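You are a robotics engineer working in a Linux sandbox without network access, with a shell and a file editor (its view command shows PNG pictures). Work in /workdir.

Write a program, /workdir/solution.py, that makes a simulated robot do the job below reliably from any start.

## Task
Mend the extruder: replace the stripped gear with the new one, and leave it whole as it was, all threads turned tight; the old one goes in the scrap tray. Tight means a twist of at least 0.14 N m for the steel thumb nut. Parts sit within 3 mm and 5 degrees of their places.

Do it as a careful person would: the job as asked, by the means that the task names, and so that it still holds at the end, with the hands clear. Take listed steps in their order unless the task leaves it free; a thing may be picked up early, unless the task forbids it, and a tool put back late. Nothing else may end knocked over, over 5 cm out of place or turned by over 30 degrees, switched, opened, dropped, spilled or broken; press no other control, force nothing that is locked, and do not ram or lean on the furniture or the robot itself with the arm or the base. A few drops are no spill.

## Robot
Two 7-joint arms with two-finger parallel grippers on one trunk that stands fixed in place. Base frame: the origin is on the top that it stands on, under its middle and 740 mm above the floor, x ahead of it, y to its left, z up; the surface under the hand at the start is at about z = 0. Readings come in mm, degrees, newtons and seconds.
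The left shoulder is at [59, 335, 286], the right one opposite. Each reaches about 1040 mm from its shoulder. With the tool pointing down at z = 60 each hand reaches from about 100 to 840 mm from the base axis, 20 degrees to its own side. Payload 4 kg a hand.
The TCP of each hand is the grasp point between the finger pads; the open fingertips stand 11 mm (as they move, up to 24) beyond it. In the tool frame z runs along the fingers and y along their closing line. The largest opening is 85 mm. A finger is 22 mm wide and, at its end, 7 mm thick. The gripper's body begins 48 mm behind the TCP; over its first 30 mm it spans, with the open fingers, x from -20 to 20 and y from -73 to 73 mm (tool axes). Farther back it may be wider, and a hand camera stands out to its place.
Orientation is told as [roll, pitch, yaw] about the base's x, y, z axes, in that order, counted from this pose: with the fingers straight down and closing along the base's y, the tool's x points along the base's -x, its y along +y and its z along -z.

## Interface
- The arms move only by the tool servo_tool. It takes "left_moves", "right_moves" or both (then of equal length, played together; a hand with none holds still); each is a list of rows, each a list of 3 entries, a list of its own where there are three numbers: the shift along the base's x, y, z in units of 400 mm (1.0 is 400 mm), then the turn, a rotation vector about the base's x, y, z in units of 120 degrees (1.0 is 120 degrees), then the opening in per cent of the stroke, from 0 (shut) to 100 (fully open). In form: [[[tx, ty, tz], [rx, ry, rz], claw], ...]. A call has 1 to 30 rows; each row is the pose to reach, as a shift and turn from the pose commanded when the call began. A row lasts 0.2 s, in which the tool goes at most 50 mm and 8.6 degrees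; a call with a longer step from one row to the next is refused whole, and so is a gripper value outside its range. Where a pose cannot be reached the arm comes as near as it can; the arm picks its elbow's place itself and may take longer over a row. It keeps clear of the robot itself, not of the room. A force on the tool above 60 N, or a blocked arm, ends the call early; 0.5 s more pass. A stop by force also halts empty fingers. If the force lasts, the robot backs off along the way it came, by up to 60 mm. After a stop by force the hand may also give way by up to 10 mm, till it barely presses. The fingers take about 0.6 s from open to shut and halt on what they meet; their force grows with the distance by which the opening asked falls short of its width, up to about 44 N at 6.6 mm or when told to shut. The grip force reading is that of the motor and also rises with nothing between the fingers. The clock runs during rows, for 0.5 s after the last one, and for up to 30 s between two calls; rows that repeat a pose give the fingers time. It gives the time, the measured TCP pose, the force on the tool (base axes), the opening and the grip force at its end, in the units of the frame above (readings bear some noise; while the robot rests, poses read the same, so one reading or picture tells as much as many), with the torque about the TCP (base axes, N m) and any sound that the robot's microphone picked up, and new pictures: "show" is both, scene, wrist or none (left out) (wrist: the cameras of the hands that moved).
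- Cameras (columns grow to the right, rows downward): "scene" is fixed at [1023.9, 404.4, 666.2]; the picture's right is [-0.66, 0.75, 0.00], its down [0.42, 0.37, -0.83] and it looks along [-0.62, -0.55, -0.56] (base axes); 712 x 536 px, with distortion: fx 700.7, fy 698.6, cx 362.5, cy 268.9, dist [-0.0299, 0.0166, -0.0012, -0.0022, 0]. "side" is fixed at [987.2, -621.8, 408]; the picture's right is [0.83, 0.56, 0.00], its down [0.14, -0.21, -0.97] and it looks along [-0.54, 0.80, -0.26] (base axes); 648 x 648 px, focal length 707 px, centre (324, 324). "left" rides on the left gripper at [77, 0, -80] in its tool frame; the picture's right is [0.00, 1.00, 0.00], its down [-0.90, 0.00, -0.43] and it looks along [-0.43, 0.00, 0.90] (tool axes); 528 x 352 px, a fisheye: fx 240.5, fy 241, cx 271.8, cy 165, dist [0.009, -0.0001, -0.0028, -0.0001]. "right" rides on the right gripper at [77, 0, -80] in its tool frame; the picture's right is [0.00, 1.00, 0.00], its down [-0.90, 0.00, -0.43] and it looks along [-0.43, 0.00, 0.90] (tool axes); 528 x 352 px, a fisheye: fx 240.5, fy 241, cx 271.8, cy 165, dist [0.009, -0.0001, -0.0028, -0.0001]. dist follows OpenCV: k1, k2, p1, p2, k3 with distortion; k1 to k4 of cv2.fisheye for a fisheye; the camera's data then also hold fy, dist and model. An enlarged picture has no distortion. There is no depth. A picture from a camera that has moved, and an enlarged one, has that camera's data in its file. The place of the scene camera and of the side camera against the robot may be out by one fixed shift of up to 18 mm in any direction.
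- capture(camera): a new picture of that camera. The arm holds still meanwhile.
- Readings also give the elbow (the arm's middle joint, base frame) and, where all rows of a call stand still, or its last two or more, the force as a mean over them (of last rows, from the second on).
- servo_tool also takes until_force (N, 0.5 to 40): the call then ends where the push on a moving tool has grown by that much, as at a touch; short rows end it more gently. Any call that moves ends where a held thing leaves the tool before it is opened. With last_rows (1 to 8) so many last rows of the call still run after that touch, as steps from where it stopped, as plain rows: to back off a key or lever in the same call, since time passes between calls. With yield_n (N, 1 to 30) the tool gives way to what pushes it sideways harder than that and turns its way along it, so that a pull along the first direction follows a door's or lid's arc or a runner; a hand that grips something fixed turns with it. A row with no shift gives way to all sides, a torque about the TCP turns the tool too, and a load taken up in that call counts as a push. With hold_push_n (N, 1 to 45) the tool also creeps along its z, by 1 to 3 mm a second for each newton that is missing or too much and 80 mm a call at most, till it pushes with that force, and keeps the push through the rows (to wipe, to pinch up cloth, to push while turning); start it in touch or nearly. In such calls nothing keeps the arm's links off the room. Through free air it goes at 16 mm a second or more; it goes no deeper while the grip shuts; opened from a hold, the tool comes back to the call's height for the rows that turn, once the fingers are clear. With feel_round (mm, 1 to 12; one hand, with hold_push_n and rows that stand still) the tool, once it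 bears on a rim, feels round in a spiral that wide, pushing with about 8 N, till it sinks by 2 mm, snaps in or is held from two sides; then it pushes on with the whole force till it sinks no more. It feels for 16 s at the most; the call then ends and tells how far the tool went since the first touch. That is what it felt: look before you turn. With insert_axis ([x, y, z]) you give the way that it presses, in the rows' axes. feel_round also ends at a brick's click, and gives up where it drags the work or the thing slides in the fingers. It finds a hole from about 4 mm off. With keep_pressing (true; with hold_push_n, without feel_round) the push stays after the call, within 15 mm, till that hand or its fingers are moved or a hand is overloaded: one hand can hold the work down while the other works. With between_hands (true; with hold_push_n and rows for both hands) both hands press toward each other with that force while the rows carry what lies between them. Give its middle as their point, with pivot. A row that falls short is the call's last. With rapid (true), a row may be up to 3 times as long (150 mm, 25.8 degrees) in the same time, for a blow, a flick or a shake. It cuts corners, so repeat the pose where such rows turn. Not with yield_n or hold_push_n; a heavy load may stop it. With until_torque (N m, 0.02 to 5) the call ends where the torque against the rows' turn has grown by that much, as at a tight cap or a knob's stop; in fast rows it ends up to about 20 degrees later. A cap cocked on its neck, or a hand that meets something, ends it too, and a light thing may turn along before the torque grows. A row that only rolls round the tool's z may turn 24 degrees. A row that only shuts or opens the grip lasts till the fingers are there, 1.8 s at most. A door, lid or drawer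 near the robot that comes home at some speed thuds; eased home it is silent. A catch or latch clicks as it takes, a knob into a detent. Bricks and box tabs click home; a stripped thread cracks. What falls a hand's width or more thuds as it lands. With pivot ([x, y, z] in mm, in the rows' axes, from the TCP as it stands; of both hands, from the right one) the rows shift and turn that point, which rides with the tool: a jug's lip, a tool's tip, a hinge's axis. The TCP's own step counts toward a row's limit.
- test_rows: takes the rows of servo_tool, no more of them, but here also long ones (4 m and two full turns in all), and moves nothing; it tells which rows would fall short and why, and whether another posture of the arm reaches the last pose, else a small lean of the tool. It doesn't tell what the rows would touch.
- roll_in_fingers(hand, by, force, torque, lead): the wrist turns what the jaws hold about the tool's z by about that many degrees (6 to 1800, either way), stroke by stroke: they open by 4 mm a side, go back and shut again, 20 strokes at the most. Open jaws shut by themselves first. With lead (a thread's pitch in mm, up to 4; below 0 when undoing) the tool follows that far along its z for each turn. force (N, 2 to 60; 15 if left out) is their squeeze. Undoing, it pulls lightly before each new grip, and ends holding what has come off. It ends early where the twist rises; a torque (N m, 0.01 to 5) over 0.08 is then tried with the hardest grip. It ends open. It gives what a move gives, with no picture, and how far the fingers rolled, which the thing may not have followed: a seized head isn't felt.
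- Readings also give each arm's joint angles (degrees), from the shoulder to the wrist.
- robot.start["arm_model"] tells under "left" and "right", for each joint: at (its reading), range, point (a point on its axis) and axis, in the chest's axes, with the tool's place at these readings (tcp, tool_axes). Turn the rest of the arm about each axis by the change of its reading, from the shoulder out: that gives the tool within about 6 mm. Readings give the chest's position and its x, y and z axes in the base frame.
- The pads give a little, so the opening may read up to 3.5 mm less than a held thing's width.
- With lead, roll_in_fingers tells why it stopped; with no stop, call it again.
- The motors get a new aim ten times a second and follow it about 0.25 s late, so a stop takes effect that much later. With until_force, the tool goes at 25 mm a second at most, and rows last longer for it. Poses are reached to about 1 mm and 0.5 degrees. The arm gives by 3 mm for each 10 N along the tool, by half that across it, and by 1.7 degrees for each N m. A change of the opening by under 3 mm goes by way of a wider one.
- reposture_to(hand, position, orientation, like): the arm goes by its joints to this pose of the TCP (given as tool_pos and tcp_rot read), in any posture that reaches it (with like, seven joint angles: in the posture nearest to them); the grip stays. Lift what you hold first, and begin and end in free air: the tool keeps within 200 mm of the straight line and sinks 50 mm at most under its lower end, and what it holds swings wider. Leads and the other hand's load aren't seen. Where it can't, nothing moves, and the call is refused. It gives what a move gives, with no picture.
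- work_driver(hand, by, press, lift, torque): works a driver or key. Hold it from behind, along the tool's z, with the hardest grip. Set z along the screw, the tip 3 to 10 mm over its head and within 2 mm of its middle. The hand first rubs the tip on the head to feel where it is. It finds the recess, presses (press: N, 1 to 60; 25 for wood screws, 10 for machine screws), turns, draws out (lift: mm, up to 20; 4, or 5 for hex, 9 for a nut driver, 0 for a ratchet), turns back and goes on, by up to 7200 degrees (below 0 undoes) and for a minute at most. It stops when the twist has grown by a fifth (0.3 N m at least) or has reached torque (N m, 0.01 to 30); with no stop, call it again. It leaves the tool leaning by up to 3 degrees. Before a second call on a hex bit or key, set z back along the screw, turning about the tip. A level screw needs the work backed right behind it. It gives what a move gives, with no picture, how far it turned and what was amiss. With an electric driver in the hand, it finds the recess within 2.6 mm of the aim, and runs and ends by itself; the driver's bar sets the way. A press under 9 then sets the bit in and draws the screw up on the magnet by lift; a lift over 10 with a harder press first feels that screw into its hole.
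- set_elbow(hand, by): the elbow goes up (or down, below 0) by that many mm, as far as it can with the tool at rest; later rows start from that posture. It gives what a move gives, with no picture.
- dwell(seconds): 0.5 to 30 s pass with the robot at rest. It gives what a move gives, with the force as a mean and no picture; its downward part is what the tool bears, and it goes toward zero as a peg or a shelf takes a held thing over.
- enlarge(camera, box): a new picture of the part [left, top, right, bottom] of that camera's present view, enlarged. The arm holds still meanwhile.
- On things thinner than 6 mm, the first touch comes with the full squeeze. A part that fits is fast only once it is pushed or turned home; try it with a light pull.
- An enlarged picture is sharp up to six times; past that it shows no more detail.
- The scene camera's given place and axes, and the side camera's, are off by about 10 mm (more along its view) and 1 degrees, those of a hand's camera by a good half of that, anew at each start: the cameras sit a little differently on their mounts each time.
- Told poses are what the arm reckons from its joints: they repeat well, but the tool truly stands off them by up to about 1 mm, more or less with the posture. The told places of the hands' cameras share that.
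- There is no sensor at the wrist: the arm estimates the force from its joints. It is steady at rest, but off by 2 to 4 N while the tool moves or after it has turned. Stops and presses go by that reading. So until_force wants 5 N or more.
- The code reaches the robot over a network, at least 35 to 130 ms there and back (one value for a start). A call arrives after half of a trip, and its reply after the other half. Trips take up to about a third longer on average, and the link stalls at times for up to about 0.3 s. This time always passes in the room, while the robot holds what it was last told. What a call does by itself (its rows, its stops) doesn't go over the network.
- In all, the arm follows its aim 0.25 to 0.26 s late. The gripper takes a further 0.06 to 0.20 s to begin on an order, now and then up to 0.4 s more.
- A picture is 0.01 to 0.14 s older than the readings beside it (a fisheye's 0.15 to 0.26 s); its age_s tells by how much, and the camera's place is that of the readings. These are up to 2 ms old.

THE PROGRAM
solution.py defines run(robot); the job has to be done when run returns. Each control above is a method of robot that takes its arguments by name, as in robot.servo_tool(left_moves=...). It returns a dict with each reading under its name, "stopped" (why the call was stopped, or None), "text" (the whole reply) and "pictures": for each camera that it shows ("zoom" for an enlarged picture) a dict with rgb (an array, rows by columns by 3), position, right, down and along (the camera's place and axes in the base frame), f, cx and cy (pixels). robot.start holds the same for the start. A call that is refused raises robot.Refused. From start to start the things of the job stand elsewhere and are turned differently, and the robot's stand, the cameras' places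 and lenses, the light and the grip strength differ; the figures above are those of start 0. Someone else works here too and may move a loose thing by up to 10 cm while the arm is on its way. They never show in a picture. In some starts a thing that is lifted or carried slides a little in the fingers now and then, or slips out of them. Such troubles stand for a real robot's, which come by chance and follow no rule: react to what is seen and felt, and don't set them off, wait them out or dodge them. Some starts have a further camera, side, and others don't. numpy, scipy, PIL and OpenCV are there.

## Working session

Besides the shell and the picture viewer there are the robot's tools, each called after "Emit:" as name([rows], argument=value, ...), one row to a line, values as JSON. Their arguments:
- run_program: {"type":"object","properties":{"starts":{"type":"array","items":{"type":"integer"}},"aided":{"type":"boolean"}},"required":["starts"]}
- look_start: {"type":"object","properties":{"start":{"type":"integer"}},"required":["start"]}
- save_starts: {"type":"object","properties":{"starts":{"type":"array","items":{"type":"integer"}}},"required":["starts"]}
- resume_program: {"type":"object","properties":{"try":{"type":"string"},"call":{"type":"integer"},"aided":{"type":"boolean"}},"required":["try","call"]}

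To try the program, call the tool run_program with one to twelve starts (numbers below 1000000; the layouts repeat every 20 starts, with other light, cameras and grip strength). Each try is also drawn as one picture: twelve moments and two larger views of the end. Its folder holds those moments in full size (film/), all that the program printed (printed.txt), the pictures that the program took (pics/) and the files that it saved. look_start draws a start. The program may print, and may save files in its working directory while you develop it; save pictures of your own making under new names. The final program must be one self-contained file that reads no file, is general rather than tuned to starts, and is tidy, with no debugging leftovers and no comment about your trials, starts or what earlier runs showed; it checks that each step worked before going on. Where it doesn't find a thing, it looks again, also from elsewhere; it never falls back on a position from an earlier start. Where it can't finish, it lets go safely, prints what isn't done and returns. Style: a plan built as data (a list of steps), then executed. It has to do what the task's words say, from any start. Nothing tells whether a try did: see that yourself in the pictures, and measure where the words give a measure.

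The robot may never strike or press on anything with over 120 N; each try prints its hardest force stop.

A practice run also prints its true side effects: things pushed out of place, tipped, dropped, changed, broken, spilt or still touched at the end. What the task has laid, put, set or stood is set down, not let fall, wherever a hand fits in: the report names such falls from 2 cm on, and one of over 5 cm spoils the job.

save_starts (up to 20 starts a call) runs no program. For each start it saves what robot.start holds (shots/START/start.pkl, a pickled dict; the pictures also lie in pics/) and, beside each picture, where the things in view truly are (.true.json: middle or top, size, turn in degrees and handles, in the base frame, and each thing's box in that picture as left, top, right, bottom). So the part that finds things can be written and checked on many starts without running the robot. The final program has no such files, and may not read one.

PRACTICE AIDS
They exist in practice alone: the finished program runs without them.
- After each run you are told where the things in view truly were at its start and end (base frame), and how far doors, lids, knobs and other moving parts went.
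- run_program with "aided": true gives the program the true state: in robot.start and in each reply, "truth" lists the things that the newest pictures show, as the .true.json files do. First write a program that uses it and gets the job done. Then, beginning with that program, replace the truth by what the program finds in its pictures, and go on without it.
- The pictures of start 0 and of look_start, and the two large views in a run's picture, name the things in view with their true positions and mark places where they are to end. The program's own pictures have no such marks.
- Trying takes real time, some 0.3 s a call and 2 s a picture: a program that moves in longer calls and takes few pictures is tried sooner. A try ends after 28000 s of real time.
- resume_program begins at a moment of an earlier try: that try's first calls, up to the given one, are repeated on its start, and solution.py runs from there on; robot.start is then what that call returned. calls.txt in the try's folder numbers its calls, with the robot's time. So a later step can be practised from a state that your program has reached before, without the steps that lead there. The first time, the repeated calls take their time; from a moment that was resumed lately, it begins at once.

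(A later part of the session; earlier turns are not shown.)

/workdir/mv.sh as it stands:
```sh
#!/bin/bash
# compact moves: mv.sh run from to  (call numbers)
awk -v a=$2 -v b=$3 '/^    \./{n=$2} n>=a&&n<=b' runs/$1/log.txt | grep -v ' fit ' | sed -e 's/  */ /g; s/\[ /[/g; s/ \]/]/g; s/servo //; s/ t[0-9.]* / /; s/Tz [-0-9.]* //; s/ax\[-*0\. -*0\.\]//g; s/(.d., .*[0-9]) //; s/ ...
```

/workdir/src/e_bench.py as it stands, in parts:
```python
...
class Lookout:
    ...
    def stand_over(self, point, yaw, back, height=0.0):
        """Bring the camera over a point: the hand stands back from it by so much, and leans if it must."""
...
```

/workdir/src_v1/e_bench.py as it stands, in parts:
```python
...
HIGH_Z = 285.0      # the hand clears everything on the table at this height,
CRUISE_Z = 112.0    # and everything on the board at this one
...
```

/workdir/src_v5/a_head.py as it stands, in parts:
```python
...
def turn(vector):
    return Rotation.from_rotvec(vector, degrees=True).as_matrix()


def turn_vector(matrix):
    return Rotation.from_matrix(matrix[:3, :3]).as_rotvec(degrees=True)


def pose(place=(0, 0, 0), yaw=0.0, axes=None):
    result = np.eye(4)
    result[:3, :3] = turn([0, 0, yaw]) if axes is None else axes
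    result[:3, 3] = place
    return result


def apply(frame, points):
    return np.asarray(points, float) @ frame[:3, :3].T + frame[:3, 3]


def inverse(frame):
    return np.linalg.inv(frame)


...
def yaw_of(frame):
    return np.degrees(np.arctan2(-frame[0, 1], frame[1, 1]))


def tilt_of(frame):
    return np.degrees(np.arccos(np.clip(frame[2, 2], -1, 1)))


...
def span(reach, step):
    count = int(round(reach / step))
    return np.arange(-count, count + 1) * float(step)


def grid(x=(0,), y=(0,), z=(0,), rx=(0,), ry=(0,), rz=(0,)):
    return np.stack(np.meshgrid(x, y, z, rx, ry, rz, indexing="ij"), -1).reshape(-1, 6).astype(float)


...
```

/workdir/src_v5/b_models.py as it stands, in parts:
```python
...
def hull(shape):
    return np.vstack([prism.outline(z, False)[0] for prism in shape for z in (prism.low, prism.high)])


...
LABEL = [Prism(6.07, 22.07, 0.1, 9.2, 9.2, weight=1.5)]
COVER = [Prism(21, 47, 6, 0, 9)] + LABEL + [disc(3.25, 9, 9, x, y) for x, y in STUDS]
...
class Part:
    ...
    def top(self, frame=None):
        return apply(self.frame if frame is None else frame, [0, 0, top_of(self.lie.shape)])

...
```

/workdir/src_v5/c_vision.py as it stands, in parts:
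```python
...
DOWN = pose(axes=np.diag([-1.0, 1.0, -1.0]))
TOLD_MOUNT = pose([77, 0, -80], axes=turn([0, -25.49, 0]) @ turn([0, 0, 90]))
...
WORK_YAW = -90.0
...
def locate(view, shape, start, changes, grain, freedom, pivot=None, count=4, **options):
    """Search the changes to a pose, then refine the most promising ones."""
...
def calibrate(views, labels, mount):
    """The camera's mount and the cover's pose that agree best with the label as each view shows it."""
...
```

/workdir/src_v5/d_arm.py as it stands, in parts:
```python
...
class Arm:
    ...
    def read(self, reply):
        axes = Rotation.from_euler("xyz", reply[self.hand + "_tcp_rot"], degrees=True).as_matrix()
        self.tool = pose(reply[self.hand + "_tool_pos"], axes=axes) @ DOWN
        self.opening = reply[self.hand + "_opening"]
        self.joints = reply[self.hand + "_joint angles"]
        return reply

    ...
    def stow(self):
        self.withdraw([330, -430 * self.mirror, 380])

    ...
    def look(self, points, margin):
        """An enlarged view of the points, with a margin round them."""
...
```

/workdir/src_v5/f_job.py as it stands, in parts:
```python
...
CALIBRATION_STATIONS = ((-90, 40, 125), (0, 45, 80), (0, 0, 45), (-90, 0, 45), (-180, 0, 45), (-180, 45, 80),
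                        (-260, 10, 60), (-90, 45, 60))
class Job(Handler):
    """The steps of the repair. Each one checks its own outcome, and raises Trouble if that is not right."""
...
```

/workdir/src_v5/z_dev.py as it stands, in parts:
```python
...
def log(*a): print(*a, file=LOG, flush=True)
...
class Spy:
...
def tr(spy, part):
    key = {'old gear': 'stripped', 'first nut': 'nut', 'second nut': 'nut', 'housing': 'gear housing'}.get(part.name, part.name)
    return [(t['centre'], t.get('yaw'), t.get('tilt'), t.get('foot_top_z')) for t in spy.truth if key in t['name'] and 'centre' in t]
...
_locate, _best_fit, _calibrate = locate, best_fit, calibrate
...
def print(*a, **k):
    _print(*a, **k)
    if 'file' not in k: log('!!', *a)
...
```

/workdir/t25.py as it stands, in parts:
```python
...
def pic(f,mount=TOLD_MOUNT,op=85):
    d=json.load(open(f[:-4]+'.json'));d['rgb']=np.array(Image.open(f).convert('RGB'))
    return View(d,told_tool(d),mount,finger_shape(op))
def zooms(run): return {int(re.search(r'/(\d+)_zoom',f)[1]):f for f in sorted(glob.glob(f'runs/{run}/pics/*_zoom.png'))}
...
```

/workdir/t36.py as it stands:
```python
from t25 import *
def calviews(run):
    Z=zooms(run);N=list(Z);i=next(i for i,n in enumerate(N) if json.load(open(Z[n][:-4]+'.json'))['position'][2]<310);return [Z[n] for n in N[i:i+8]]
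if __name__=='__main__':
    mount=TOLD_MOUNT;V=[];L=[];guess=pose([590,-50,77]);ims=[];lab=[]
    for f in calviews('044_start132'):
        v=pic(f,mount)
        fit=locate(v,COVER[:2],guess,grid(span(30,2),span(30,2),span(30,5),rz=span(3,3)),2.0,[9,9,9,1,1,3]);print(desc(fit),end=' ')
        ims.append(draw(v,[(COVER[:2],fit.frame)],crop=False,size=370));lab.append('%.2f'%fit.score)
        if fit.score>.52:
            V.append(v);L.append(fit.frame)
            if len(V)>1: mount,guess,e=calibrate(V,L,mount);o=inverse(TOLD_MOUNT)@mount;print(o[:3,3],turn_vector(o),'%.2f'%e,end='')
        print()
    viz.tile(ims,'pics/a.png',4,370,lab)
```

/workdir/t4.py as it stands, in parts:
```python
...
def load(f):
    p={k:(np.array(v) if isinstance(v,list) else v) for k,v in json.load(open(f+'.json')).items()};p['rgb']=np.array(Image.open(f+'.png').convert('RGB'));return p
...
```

```bash
cd /workdir && cat src/d_arm.py | head -330; cat t25.py; head -60 runs/044_start132/calls.txt | cut -c1-200
```

```text
# ---------------------------------------------------------------- the arm

class Trouble(Exception):
    """Something did not go as it was meant to."""


STILL = (np.zeros(3), np.zeros(3))
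USUAL_POSTURE = [0, 15, 0, 90, 0, 75, 90]
HIGH_Z = 285.0      # the hand clears everything on the table at this height,
CRUISE_Z = 112.0    # and everything on the board at this one


class Arm:
    """One arm with its gripper and its camera."""

    def __init__(self, robot, hand):
        self.robot, self.hand = robot, hand
        self.mirror = -1 if hand == "left" else 1
        self.clockwise, self.anticlockwise = (YAW_LOW, YAW_HIGH)[::self.mirror]
        self.shoulder = np.add(robot.start["chest position"], robot.start["arm_model"][hand]["point"][1])
        self.lens = robot.start["pictures"][hand]
        self.mount = TOLD_MOUNT
        self.picture_offset = np.zeros(3)
        self.claw = STROKE
        self.read(robot.dwell(seconds=0.5))
        self.aim = self.tool

    def read(self, reply):
        axes = Rotation.from_euler("xyz", reply[self.hand + "_tcp_rot"], degrees=True).as_matrix()
        self.tool = pose(reply[self.hand + "_tool_pos"], axes=axes) @ DOWN
        self.opening = reply[self.hand + "_opening"]
        self.joints = reply[self.hand + "_joint angles"]
        return reply

    def pose_at(self, place, yaw, lean=(0, 0, 0)):
        return pose(place, axes=turn(lean) @ turn([0, 0, yaw * self.mirror])) @ DOWN

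    def yaw_and_lean(self, tool):
        """The inverse of pose_at, with the yaw in the wrist's range."""
        up = -tool[:3, 2]
        lean = unit(np.cross([0, 0, 1], up)) * np.degrees(np.arccos(np.clip(up[2], -1, 1)))
        middle = (YAW_LOW + YAW_HIGH) / 2
        return middle + wrap(yaw_of(turn(lean).T @ tool[:3, :3]) * self.mirror - middle), lean

    def yaw(self):
        """The hand's yaw, with the whole turns that its last joint has made."""
        about = self.joints[-1] - 140
        return about + wrap(self.yaw_and_lean(self.aim)[0] - about)

    def play(self, steps, **options):
        """Play (shift, turn) rows. Tells why they were stopped, if they were."""
        rows = [[(shift / 400).tolist(), (vector / 120).tolist(), 100 * self.claw / STROKE] for shift, vector in steps]
        stopped = self.read(self.robot.servo_tool(**{self.hand + "_moves": rows}, **options))["stopped"]
        shift, vector = steps[-1]
        self.aim = self.tool if stopped else pose(self.aim[:3, 3] + shift, axes=turn(vector) @ self.aim[:3, :3])
        return stopped

    def slide(self, goal, pace, **options):
        """Go straight to a pose by so many mm a row, and come to rest."""
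        while True:
            shift, vector = goal[:3, 3] - self.aim[:3, 3], turn_vector(goal @ inverse(self.aim))
            count = int(max(np.linalg.norm(shift) / pace, np.linalg.norm(vector) / 8.3)) + 1
            steps = [(shift * row / count, vector * row / count) for row in range(1, min(count, 28) + 1)]
            stopped = self.play(steps + steps[-1:] * 2, **options)
            if stopped or count <= 28:
                return stopped

    def roll_to(self, yaw, rise=0.0, claw=None):
        """Set the fingers, if asked to, and then turn about the tool's own axis."""
        first = [] if claw in (None, self.claw) else [STILL]
        self.claw = self.claw if claw is None else claw
        up, angle = -self.aim[:3, 2], (yaw - self.yaw()) * self.mirror
        shares = np.linspace(0, 1, int(abs(angle) / 23.95) + 2)[1:]
        return self.play(first + [(up * rise * share, up * angle * share) for share in shares])

    def grip(self, opening):
        self.claw = opening
        self.play([STILL])

    def twist(self, **options):
        """Roll what is between the fingers. Tells what came of it."""
        reply = self.read(self.robot.roll_in_fingers(hand=self.hand, **options))
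        self.aim = self.tool
        return reply["text"]

    def miss(self, goal):
        return np.linalg.norm(self.tool[:3, 3] - goal[:3, 3])

    def move(self, goal, pace=40.0):
        """Go to a pose through free air."""
        yaw = self.yaw_and_lean(goal)[0]
        stopped = self.roll_to(yaw) if abs(yaw - self.yaw()) > 50 else None
        stopped = stopped or self.slide(goal, pace)
        if not stopped and self.miss(goal) > 2:
            self.aim = self.tool
            stopped = self.slide(goal, pace)
        if stopped or self.miss(goal) > 5:
            self.aim = self.tool
            raise Trouble(f"a move was cut short ({stopped or 'out of reach'})")
        drift = np.r_[self.tool[:3, 3] - goal[:3, 3], turn_vector(self.tool @ inverse(goal))]
        self.aim = varied(goal, 0.4 * drift, pose(goal[:3, 3]))

    def strive(self, goal):
        """Go through free air as near to a pose as the arm gets."""
        self.slide(goal, 40)
        self.aim = self.tool

    def withdraw(self, place):
        """Go up and over to a high place, and take up the usual posture there if the arm is far from it."""
        goal = self.pose_at(place, WORK_YAW)
        self.strive(at_height(self.aim, max(self.aim[2, 3], HIGH_Z)))
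        self.strive(goal)
        twisted = self.claw > 0 and np.abs(self.joints[:5:2]).max() > 60
        if twisted or tilt_of(self.tool @ DOWN) > 5:
            with contextlib.suppress(self.robot.Refused):
                self.read(self.robot.reposture_to(hand=self.hand, position=goal[:3, 3].tolist(), like=USUAL_POSTURE,
                                                  orientation=[0, 0, WORK_YAW * self.mirror]))
            self.aim = self.tool

    def stow(self):
        self.withdraw([330, -430 * self.mirror, 380])

    def reaches(self, tool):
        return np.linalg.norm(apply(tool, [0, 0, -WRIST]) - self.shoulder) <= ARM_LENGTH

    def leaned(self, tool, angle, about):
        """The pose with the wrist leaned toward the shoulder, about a point."""
        axis = unit(np.cross([0, 0, 1], self.shoulder - about))
        return varied(tool, np.r_[0, 0, 0, axis * angle], pose(about))

    def look(self, points, margin):
        """An enlarged view of the points, with a margin round them."""
        local = apply(inverse(self.tool @ self.mount), points)
        angles = np.arctan2(np.linalg.norm(local[:, :2], axis=1), local[:, 2])
        pixels = unit(local[:, :2]) * angles[:, None] * self.lens["f"] + [self.lens["cx"], self.lens["cy"]]
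        size = np.array(self.lens["rgb"].shape[1::-1])
        half = np.ptp(pixels, axis=0).max() / 2 + margin * self.lens["f"] / np.linalg.norm(local.mean(0))
        half = int(np.clip(half, 44, size.min() // 2))
        middle = np.clip((pixels.min(0) + pixels.max(0)) / 2, half, size - half).astype(int)
        box = [*(middle - half).tolist(), *(middle + half).tolist()]
        picture = self.robot.enlarge(camera=self.hand, box=box)["pictures"]["zoom"]
        return View(picture, shifted(told_tool(picture), self.picture_offset), self.mount, finger_shape(self.opening))


from dv import *
import json,re,sys
from PIL import Image
def pic(f,mount=TOLD_MOUNT,op=85):
    d=json.load(open(f[:-4]+'.json'));d['rgb']=np.array(Image.open(f).convert('RGB'))
    return View(d,told_tool(d),mount,finger_shape(op))
def zooms(run): return {int(re.search(r'/(\d+)_zoom',f)[1]):f for f in sorted(glob.glob(f'runs/{run}/pics/*_zoom.png'))}
def blank():
    return bench(dict(frames={},held=None,hold=None))
def ground(v,z):
    r=v.camera[:3,:3]@np.r_[(264-v.centre)/v.focal,1];return v.camera[:3,3]+r*(z-v.camera[2,3])/r[2]
if __name__=='__main__':
    Z=zooms('039_start113');b=blank();ex=Part('extruder',[Lie(EXTRUDER,EXTRUDER,180)]);ims=[];lab=[]
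    for n in (9,27,30,38,45,89,94,101,106,163,168,174):
        v=pic(Z[n]);f=b.recognise(v,ex,Fit(pose([490,-50,77]),1,ex.lie));print(n,desc(f),v.camera[:3,3])
        ims.append(draw(v,[(EXTRUDER,f.frame)],size=380));lab.append('%d %.2f'%(n,f.score))
    viz.tile(ims[:7]+[np.array(Image.open(Z[211]).convert('RGB'))],'pics/a.png',4,380,lab[:8])
    for r in sorted(glob.glob('runs/03[79]_*')):
        Z=zooms(r[5:]);print(r[-3:],next(i for i,(n,f) in enumerate(Z.items()) if json.load(open(f[:-4]+'.json'))['position'][2]<310),end='; ')
1 1.1 s dwell
2 2.2 s dwell
3 3.3 s servo_tool
4 6.5 s servo_tool
5 8.2 s servo_tool
6 10.6 s servo_tool
7 10.7 s enlarge
8 14.0 s enlarge
9 16.4 s servo_tool
10 17.5 s servo_tool
11 17.6 s enlarge
12 20.6 s enlarge
13 23.1 s servo_tool
14 24.5 s servo_tool
15 24.6 s enlarge
16 27.7 s enlarge
17 30.2 s servo_tool
18 31.5 s servo_tool
19 31.6 s enlarge
20 34.5 s enlarge
21 36.7 s servo_tool
22 38.3 s servo_tool
23 38.4 s enlarge
24 40.6 s servo_tool
25 42.0 s servo_tool
26 42.0 s enlarge
27 43.9 s servo_tool
28 44.0 s enlarge
29 46.0 s servo_tool
30 47.2 s servo_tool
31 47.2 s enlarge
32 49.6 s servo_tool
33 50.8 s servo_tool
34 50.8 s enlarge
35 52.6 s servo_tool
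36 52.7 s enlarge
37 55.1 s servo_tool
38 56.4 s servo_tool
39 56.5 s enlarge
40 59.9 s servo_tool
41 61.3 s servo_tool
42 61.3 s enlarge
43 63.2 s servo_tool
44 64.4 s servo_tool
45 66.8 s servo_tool
46 68.1 s servo_tool
47 68.2 s enlarge
48 70.8 s enlarge
49 73.3 s servo_tool
50 74.4 s servo_tool
51 74.5 s enlarge
52 77.6 s enlarge
53 79.9 s servo_tool
54 81.2 s servo_tool
55 81.3 s enlarge
56 83.9 s enlarge
57 86.6 s servo_tool
58 88.0 s servo_tool
59 88.0 s enlarge
60 90.7 s enlarge
```

```bash
cd /workdir && grep -n "CALIBRATION_STATIONS" -A3 src/*.py | head -12; grep -n "def told_tool" -A10 src/c_vision.py; cat > t37.py <<'EOF'
from t36 import *
np.set_printoptions(precision=2,suppress=True,linewidth=200)
def cal(files,guess,verbose=False):
    mount=TOLD_MOUNT;V=[];L=[]
    for f in files:
        v=pic(f,mount)
        fit=locate(v,COVER[:2],guess,grid(span(30,2),span(30,2),span(30,5),rz=span(3,3)),2.0,[9,9,9,1,1,3])
        if fit.score>.52:
            V.append(v);L.append(fit.frame)
            if len(V)>1: mount,guess,e=calibrate(V,L,mount)
    return V,L,mount,guess,e
if __name__=='__main__':
    Z=zooms('044_start132');N=list(Z)
    low=[i for i,n in enumerate(N) if json.load(open(Z[n][:-4]+'.json'))['position'][2]<310]
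    print([N[i] for i in low])
    for k in range(0,len(low),8):
        files=[Z[N[i]] for i in low[k:k+8]]
        V,L,mount,g,e=cal(files,pose([590,-50,77]))
        o=inverse(TOLD_MOUNT)@mount;print('attempt',k//8,o[:3,3],turn_vector(o),g[:3,3],yaw_of(g),'%.2f'%e)
        for f in files:
            v=pic(f,mount);d=json.load(open(f[:-4]+'.json'))
            fit=locate(v,COVER[:2],g,grid(span(4,1),span(4,1),[0],rz=span(1,1)),1.0,[9,9,0.001,.001,.001,3])
            print('   ',f[-12:],'age',d.get('age_s'),'tool',v.tool[:3,3],'tilt %.2f'%tilt_of(v.tool@DOWN),'yaw %.1f'%yaw_of(v.tool@DOWN),'cover',fit.frame[:3,3]-g[:3,3],'%.2f'%(yaw_of(fit.frame)-yaw_of(g)),'%.2f'%fit.score)
        if k>=8: break
EOF
timeout 500 python t37.py; F=1 J=1 ./mv.sh 044_start132 21 42
```

```text
src/f_job.py:7:CALIBRATION_STATIONS = ((-90, 40, 125), (0, 45, 80), (0, 0, 45), (-90, 0, 45), (-180, 0, 45), (-180, 45, 80),
src/f_job.py-8-                        (-260, 10, 60), (-90, 45, 60))
src/f_job.py-9-
src/f_job.py-10-
--
src/f_job.py:42:        for yaw, back, height in CALIBRATION_STATIONS:
src/f_job.py-43-            self.stand_over(cover.top(guess), yaw, back, height)
src/f_job.py-44-            view = self.arm.look(apply(guess, hull(LABEL)), 22)
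src/f_job.py-45-            changes = grid(span(MOUNT_ERROR, 2), span(MOUNT_ERROR, 2), span(MOUNT_ERROR, 5), rz=span(3, 3))
37:def told_tool(picture):
38-    """The tool's pose as the data of a hand camera's picture tell it."""
39-    axes = Rotation.from_matrix(np.c_[picture["right"], picture["down"], picture["along"]]).as_matrix()
40-    return pose(picture["position"], axes=axes) @ inverse(TOLD_MOUNT)
41-
42-
43-def sample(image, pixels):
44-    return cv2.remap(image, np.ascontiguousarray(pixels, np.float32), None, cv2.INTER_LINEAR)
45-
46-
47-def doubled(tangents):
[28, 32, 34, 38, 41, 44, 47, 51, 77, 81, 83, 87, 90, 93, 96, 100, 126, 129, 131, 135, 138, 140, 144, 147, 172, 175, 177, 180, 184, 186, 189, 192, 216, 219, 221, 224, 228, 230, 233, 236]
attempt 0 [1.18 2.66 6.52] [0.22 0.05 0.11] [590.08 -51.53  77.  ] 0.30314259361378093 0.71
    028_zoom.png age 0.236 tool [591.32 -88.45 211.85] tilt 0.10 yaw -90.0 cover [-0.07  0.18  0.  ] 0.04 0.90
    032_zoom.png age 0.242 tool [636.74 -48.86 166.04] tilt 0.08 yaw 0.0 cover [0.15 1.56 0.  ] 0.10 0.87
    034_zoom.png age 0.235 tool [589.43 -51.74 131.93] tilt 0.06 yaw 0.0 cover [0.06 1.47 0.  ] 0.10 0.83
    038_zoom.png age 0.226 tool [589.91 -50.71 131.1 ] tilt 0.15 yaw -90.0 cover [-0.17 -0.39  0.  ] 0.00 0.87
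    041_zoom.png age 0.251 tool [589.81 -50.28 131.6 ] tilt 0.32 yaw -179.8 cover [ 0.21 -1.66  0.  ] -0.22 0.89
    044_zoom.png age 0.247 tool [545.01 -51.54 166.59] tilt 0.18 yaw 179.7 cover [-0.04 -1.08 -0.  ] -0.16 0.87
    047_zoom.png age 0.23 tool [588.94 -41.59 146.32] tilt 0.14 yaw 100.2 cover [ 0.08 -0.73  0.  ] -0.39 0.86
    051_zoom.png age 0.229 tool [590.77 -97.07 146.28] tilt 0.15 yaw -90.2 cover [-0.14  0.67  0.  ] 0.06 0.85
attempt 1 [2.2  2.72 7.21] [ 0.36 -0.39  0.91] [590.07 -50.89  77.  ] -0.5541485582501057 0.85
    077_zoom.png age 0.228 tool [591.68 -88.55 211.94] tilt 0.26 yaw -90.0 cover [-0.06  0.06  0.  ] 0.06 0.90
    081_zoom.png age 0.223 tool [636.95 -48.26 165.87] tilt 0.44 yaw 0.2 cover [0.14 0.99 0.  ] 0.16 0.89
    083_zoom.png age 0.233 tool [589.56 -51.4  131.35] tilt 0.07 yaw 0.2 cover [0.13 0.9  0.  ] 0.18 0.87
    087_zoom.png age 0.231 tool [591.12 -50.7  131.81] tilt 0.17 yaw -90.2 cover [-0.15  0.06 -0.  ] 0.15 0.86
    090_zoom.png age 0.242 tool [589.5  -50.98 131.6 ] tilt 0.22 yaw 180.0 cover [ 0.07 -1.8  -0.  ] -0.17 0.90
    093_zoom.png age 0.226 tool [545.48 -51.   166.51] tilt 0.24 yaw 179.9 cover [-0.05 -2.54 -0.  ] -0.16 0.88
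    096_zoom.png age 0.247 tool [588.97 -41.84 146.25] tilt 0.17 yaw 99.9 cover [ 0.07 -2.31 -0.  ] -0.29 0.86
    100_zoom.png age 0.246 tool [590.34 -96.92 146.72] tilt 0.02 yaw -90.1 cover [-0.15  0.62  0.  ] 0.15 0.86awk: fatal: cannot open file `runs/044_start132/log.txt' for reading: No such file or directory
```

```bash
cd /workdir && cat build.py; cat src/z_dev.py | head -150
```

```text
import sys
# usage: build.py final | dev [until] [resume state]
src=''.join(open(f'/workdir/src/{f}.py').read() for f in ('a_head','b_models','c_vision','d_arm','e_bench','f_job'))
if sys.argv[1]!='final':
    until=int(sys.argv[2]) if len(sys.argv)>2 else 99
    src+='\nUNTIL=%d\nRESUME=%r\n'%(until,sys.argv[3] if len(sys.argv)>3 and sys.argv[3]!='-' else None)+open('/workdir/src/z_dev.py').read()
    if len(sys.argv)>4: src+=open(sys.argv[4]).read()
compile(src,'s','exec');open('/workdir/solution.py','w').write(src);print(len(src.split('\n')),'lines')


# ======== DEV
import pickle, time, sys
np.set_printoptions(precision=2, suppress=True, linewidth=200)
LOG = open('log.txt', 'w')
def log(*a): print(*a, file=LOG, flush=True)
def desc(f):
    if f is None: return 'None'
    fr = f.frame if hasattr(f, 'frame') else f
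    return '%s y%.1f ax%s %s' % (fr[:3, 3], yaw_of(fr), np.round(np.degrees(fr[:2, 2]), 1), 's%.2f' % f.score if hasattr(f, 'score') else '')
class Spy:
    def __init__(s, r): s.r = r; s.start = r.start; s.Refused = r.Refused; s.n = 0; s.pic = 0; s.truth = []; s.t = 0
    def __getattr__(s, name):
        def call(**kw):
            r = getattr(s.r, name)(**kw); s.n += 1
            if r.get('truth'): s.truth = r['truth']
            if name in ('enlarge', 'capture'): s.pic += 1; return r
            h = 'left' if 'left_moves' in kw or kw.get('hand') == 'left' else 'right'; s.t = r['t']
            rows = kw.get(h + '_moves'); o = {k: v for k, v in kw.items() if 'moves' not in k and k != 'hand'}
            log('    .', s.n, name[:5], 't%.1f' % r['t'], np.array(r[h + '_tool_pos']), np.array(r[h + '_tcp_rot']), 'F', np.array(r[h + '_force']), 'Tz', r[h + '_torque'][2], 'op', r[h + '_opening'], r[h + '_grip_force'], 'j', np.round(r[h + '_joint angles']).astype(int),
                ('d', np.round(np.array(rows[-1][0]) * 400, 1).tolist(), round(rows[-1][1][2] * 120)) if rows else '', o or '', (r['stopped'] or '')[:110], [l for l in r['text'].split('\n') if not l.startswith(('left', 'right', 'chest', 't:', 'stopped'))] or '')
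            return r
        return call
def tr(spy, part):
    key = {'old gear': 'stripped', 'first nut': 'nut', 'second nut': 'nut', 'housing': 'gear housing'}.get(part.name, part.name)
    return [(t['centre'], t.get('yaw'), t.get('tilt'), t.get('foot_top_z')) for t in spy.truth if key in t['name'] and 'centre' in t]
VIEWS = []
def wrap_method(cls, name, after):
    f = getattr(cls, name)
    def g(self, *a, **k):
        t0 = time.process_time(); r = f(self, *a, **k); after(self, r, time.process_time() - t0, *a, **k); return r
    setattr(cls, name, g)
def _look(self, v, dt, *a):
    v.n = self.robot.n; VIEWS.append(dict(n=v.n, jpg=cv2.imencode('.png', v.rgb.astype(np.uint8))[1], f=v.focal, cx=v.centre[0] + .5, cy=v.centre[1] + .5, tool=v.tool, mount=self.mount, op=self.opening, truth=self.robot.truth, frames={k: p.frame for k, p in JOB.parts.items()}, lies={k: (p.lies.index(p.lie), p.fallen) for k, p in JOB.parts.items()}, held=JOB.held and JOB.held.name, hold=JOB.hold))
    pickle.dump(VIEWS[-1], open('views.pkl', 'ab')); VIEWS.clear()
wrap_method(Arm, 'look', _look)
wrap_method(Job, 'fit_near', lambda s, r, dt, v, p, g, reach, *a, **k: log('   fit', v.n, p.name, 'r%.0f' % reach, desc(r), 'L%d' % p.lies.index(r.lie), '%.1fs' % dt))
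wrap_method(Job, 'measure', lambda s, r, dt, p, *a: log('  MEASURE', s.robot.n, p.name, 'L%d' % p.lies.index(r.lie), desc(r), tr(s.robot, p)))
wrap_method(Job, 'slid', lambda s, r, dt: log('  SLID' if r else '  steady', s.robot.n, s.held.name, desc(DOWN @ s.hold), 'free', desc(LAST['locate']), 'now', desc(s.arm.tool @ s.hold), tr(s.robot, s.held)))
wrap_method(Job, 'pick', lambda s, r, dt, p: log('  PICK', p.name, r, desc(DOWN @ s.hold), tr(s.robot, p)))
wrap_method(Job, 'feel', lambda s, r, dt, *a: log('  FEEL short %.2f' % r))
wrap_method(Job, 'find_posts', lambda s, r, dt, p: log('  POSTS', p.name, desc(r), 'seat', desc(s.seat_of(p)), 'last', desc(LAST['locate'])))
wrap_method(Job, 'gauge', lambda s, r, dt, p: log('  SEAT', p.name, r, desc(p.frame), tr(s.robot, p)))
LAST = {}
_locate, _best_fit, _calibrate = locate, best_fit, calibrate
def locate(*a, **k):
    LAST['locate'] = r = _locate(*a, **k); LAST['two'] = None; return r
def best_fit(f):
    r = _best_fit(f); LAST['two'] = Fit(r.frame, r.score); return r
def calibrate(v, *a):
    r = _calibrate(v, *a); o = inverse(TOLD_MOUNT) @ r[0]; log('  CAL', len(v), o[:3, 3], turn_vector(o), desc(r[1]), 'rms %.2f' % r[2], desc(LAST['locate'])); return r
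_print = print
def print(*a, **k):
    _print(*a, **k)
    if 'file' not in k: log('!!', *a)
def run(robot):
    global JOB
    spy = Spy(robot); first = 0
    if RESUME:
        st = pickle.load(open(RESUME, 'rb')); spy.start = st['start']; first = st['step']
    JOB = job = Job(spy)
    if RESUME:
        for k, f in st['frames'].items(): job.parts[k].frame = f
        job.arm.__dict__.update({k: st['arm'][k] for k in ('mount', 'picture_offset', 'claw')}); job.cruise_z = CRUISE_Z
    for number, step in list(enumerate(PLAN))[first:UNTIL]:
        log('STEP', number, step.aim, 'call', spy.n, 't', spy.t, 'cpu %.0f' % time.process_time())
        pickle.dump(dict(step=number, start=spy.start, frames={k: p.frame for k, p in job.parts.items()}, arm={k: v for k, v in job.arm.__dict__.items() if k != 'robot'}), open('state%d.pkl' % number, 'wb'))
        if not carry_out(job, step):
            any(carry_out(job, way) for way in WAYS_OUT)
            print("Not done from: " + step.aim); return
    print('done', spy.n, spy.t)
```

```bash
cd /workdir && cat > t38.py <<'EOF'
from t37 import *
import time
for r in sorted(glob.glob('runs/044_*')):
    run=r[5:]
    files=calviews(run)
    v=pic(files[3]);g=pose([*v.tool[:2,3],77])
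    # yaw of the cover by a coarse search
    best=None
    v0=pic(files[0])
    best=locate(v0,COVER[:2],g,grid(span(10,2),span(10,2),span(10,5),rz=span(90,4)),2.0,[9,9,9,1,1,3])
    g=pose(g[:3,3],yaw_of(best.frame))
    V,L,mount,g,e=cal(files,g)
    res=[]
    for f in files:
        v=pic(f,mount);d=json.load(open(f[:-4]+'.json'))
        fit=locate(v,COVER[:2],g,grid(span(4,1),span(4,1),[0],rz=span(1,1)),1.0,[9,9,0.001,.001,.001,3])
        res.append(np.linalg.norm(fit.frame[:2,3]-g[:2,3]))
    print(run,g[:2,3],'rms %.2f'%e,'age',d.get('age_s'),np.array(res),flush=True)
EOF
timeout 560 python t38.py
```

```text
044_start124 [538.72   0.43] rms 0.24 age 0.218 [0.11 0.29 0.48 0.19 0.23 0.65 0.38 0.31]
044_start125 [541.22  -0.76] rms 0.36 age 0.219 [0.02 0.47 0.69 0.19 0.44 0.59 0.55 0.11]
044_start126 [590.15 -50.82] rms 0.21 age 0.169 [0.02 0.39 0.19 0.38 0.18 0.22 0.41 0.26]
044_start127 [590.53  50.42] rms 0.33 age 0.212 [0.17 0.38 0.74 0.19 0.24 0.14 1.04 0.24]
044_start128 [539.53  -0.14] rms 0.21 age 0.223 [0.06 0.25 0.4  0.24 0.12 0.46 0.2  0.07]
044_start129 [539.26   0.43] rms 0.21 age 0.24 [0.02 0.12 0.32 0.23 0.24 0.07 0.65 0.22]
044_start130 [589.87 -99.49] rms 0.18 age 0.222 [0.07 0.07 0.23 0.13 0.21 0.25 0.48 0.4 ]
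044_start131 [540.53   0.17] rms 0.18 age 0.201 [0.18 0.4  0.08 0.15 0.1  0.24 0.18 0.22]
044_start132 [590.08 -51.53] rms 0.71 age 0.229 [0.19 1.57 1.47 0.43 1.67 1.08 0.73 0.68]
044_start133 [489.89 -49.95] rms 0.15 age 0.196 [0.02 0.24 0.25 0.06 0.14 0.19 0.24 0.06]
044_start134 [489.49 -50.31] rms 0.16 age 0.247 [0.05 0.38 0.17 0.14 0.22 0.31 0.13 0.09]
044_start135 [590.54  49.54] rms 0.12 age 0.21 [0.14 0.18 0.1  0.18 0.21 0.07 0.06 0.07]
```

```bash
cd /workdir && sed -n 1,16p src/f_job.py && grep -n "def stand_over" -A32 src/e_bench.py && cat > x6.py <<'EOF'

def run(robot):
    global JOB
    spy = Spy(robot); JOB = job = Job(spy)
    job.helper.stow(); job.cruise_z = HIGH_Z
    cover = job.parts['cover']; g = pose([590, -51, 77], 0)
    job.stand_over(cover.top(g), WORK_YAW, 0)
    job.cruise_z = CRUISE_Z - 6
    job.arm.mount = TOLD_MOUNT @ pose([1.5, 1.1, 6.2], axes=turn([.3, 0, .2]))
    def shot(tag):
        v = job.arm.look(apply(g, hull(LABEL)), 22); VS.append((tag, v, job.arm.tool))
    for rep in range(2):
      for yaw, back, height in CALIBRATION_STATIONS:
        VS = []
        job.stand_over(cover.top(g), yaw, back, height)
        shot('at once')
        for k in (0.5, 0.5, 3):
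            r = job.arm.read(spy.dwell(seconds=k)); shot('%.1f chest %s %s j %s' % (r['t'], r['chest position'], r['chest axes'][0], r['right_joint angles']))
        log('STATION', yaw, back, height, tr(spy, cover))
        for tag, v, tool in VS:
            fit = _locate(v, COVER[:2], g, grid(span(8, 1), span(8, 1), [0], rz=span(1, 1)), 1.0, [9, 9, .001, .001, .001, 3])
            log('  SHOT', 'pic tool', v.tool[:3, 3], 'read-pic', tool[:3, 3] - v.tool[:3, 3], 'cover', fit.frame[:2, 3] - g[:2, 3], '%.2f' % yaw_of(fit.frame), 's%.2f' % fit.score, tag)
EOF
python build.py dev 99 - x6.py
```

```text
# ---------------------------------------------------------------- the job

LEAD = PITCH * (YAW_HIGH - YAW_LOW) / 360       # how far a nut goes in one stroke of the wrist
TIGHT_TORQUE = 0.3
MID_REACH = 560.0
NUDGES = ((0, 0), (0.9, 0), (-0.9, 0), (0, 0.9), (0, -0.9))
CALIBRATION_STATIONS = ((-90, 40, 125), (0, 45, 80), (0, 0, 45), (-90, 0, 45), (-180, 0, 45), (-180, 45, 80),
                        (-260, 10, 60), (-90, 45, 60))


class Job(Handler):
    """The steps of the repair. Each one checks its own outcome, and raises Trouble if that is not right."""

    def sight_extruder(self):
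        """Search the table for the cover's pose. Views from two sides must agree, as the leaflet has drawings of it."""
        extruder = Part("extruder", [Lie(EXTRUDER, EXTRUDER, 180)])
105:    def stand_over(self, point, yaw, back, height=0.0):
106-        """Bring the camera over a point: the hand stands back from it by so much, and leans if it must."""
107-        tool = self.raised(self.arm.pose_at(point + [0, 0, height], yaw) @ pose([-back, 0, 0]))
108-        for angle in range(0, 50, 3):
109-            goal = self.raised(self.arm.leaned(tool, angle, point))
110-            if self.arm.reaches(goal):
111-                return self.travel(goal)
112-        raise Trouble("a place is out of reach")
113-
114-    # ---- looking
115-
116-    def look_at(self, part, frame, margin=12.0):
117-        return self.arm.look(apply(frame, hull(part.lie.shape)), margin)
118-
119-    def fit_near(self, view, part, guess, reach, loose=False, lie=None):
120-        """The part as one view shows it, within reach of a guess. If loose, its height and tilt are open too."""
121-        lie = lie or part.lie
122-        around, teeth = self.screens(part), lie.shape[0].teeth
123-
124-        def fit_among(start, changes, grain, freedom):
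125-            if not teeth:
126-                return locate(view, lie.shape, start, changes, grain, freedom, around=around)
127-            toothless = view.reduced(0.9 * view.scale(start))
128-            rough = locate(toothless, lie.shape, start, changes, grain, freedom, fine=False, around=around)
129-            phases = grid(span(3.2, 0.4), span(3.2, 0.4), rz=span(160 / teeth, 40 / teeth))
130-            return locate(view, lie.shape, rough.frame, phases, 0.6, freedom, rough.frame, 2, around=around)
131-
132-        grain = float(np.clip(reach / 8, 0.7, 2.0))
133-        shifts, turns = span(reach, grain), span(max(3, reach / 2), 1.5) if lie.period else [0]
134-        depths = span(MOUNT_ERROR, 6) if self.motor.frame is None else [0]
135-        fit = fit_among(guess, grid(shifts, shifts, depths, rz=turns), grain, [3, 3, 5 * loose, 0, 0, 3])
136-        if loose and fit.score < 0.8 and not part.is_a(NUT) and not is_tipped(lie.shape):
137-            shifts, tilts = span(5, 1) if teeth else span(3, 1.5), span(32, 4)
1667 lines
```

Emit:
run_program(starts=[132], aided=true)

```text
start 132: the program ran to its end; ended at 156 s after 144 calls; force stops 0; side effects: none; picture: runs/045_start132/film.png
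truly, at the start (base frame, mm): new gear middle [654.0, -76.0, 18.0], turned 78.0 degrees; gear housing middle [590.0, -51.0, 66.0], turned 90.0 degrees; housing cover middle [590.0, -50.0, 81.0], turned 90.0 degrees; steel thumb nut middle [604.0, -89.0, 92.0], turned 90.0 degrees; steel thumb nut middle [576.0, -11.0, 92.0], turned 90.0 degrees; scrap tray top [532.0, 78.0, 13.0], turned -27.0 degrees; yellow patch plug middle [488.0, -428.0, 14.0], turned 90.0 degrees; scrap tray middle [532.0, 78.0, 20.0], turned -27.0 degrees; extruder leaflet middle [296.0, -74.0, 133.0], turned 86.0 degrees; yellow patch lead middle [355.0, -428.0, 12.0]; extruder motor middle [590.0, -50.0, 53.0], turned 90.0 degrees; extruder project board middle [590.0, -50.0, 25.0], turned 90.0 degrees; patch lead board middle [355.0, -528.0, 5.0], turned 90.0 degrees; yellow patch plug middle [222.0, -428.0, 14.0], turned 90.0 degrees; blue t-shirt middle [373.0, 423.0, 34.0], its own corners (two of the hem, then the upper outer ends) [[374.0, 492.0, 2.0], [373.0, 436.0, 1.0], [280.0, 395.0, 1.0], [455.0, 482.0, 5.0]], the middle of its top edge [368.0, 332.0, 2.0], 21% lying open
truly, at the end (base frame, mm): new gear middle [654.0, -76.0, 18.0], turned 78.0 degrees; gear housing middle [590.0, -51.0, 66.0], turned 90.0 degrees; housing cover middle [590.0, -50.0, 81.0], turned 90.0 degrees; steel thumb nut middle [604.0, -89.0, 92.0], turned 90.0 degrees; steel thumb nut middle [576.0, -11.0, 92.0], turned 90.0 degrees; scrap tray top [532.0, 78.0, 13.0], turned -27.0 degrees; extruder motor middle [590.0, -50.0, 53.0], turned 90.0 degrees; extruder project board middle [590.0, -50.0, 25.0], turned 90.0 degrees; scrap tray middle [532.0, 78.0, 20.0], turned -27.0 degrees; extruder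 leaflet middle [296.0, -74.0, 133.0], turned 86.0 degrees; blue t-shirt middle [373.0, 423.0, 34.0], its own corners (two of the hem, then the upper outer ends) [[374.0, 492.0, 2.0], [373.0, 436.0, 1.0], [280.0, 395.0, 1.0], [455.0, 482.0, 5.0]], the middle of its top edge [368.0, 332.0, 2.0], 21% lying open; yellow patch plug middle [488.0, -428.0, 14.0], turned 90.0 degrees; yellow patch lead middle [355.0, -428.0, 12.0]
```

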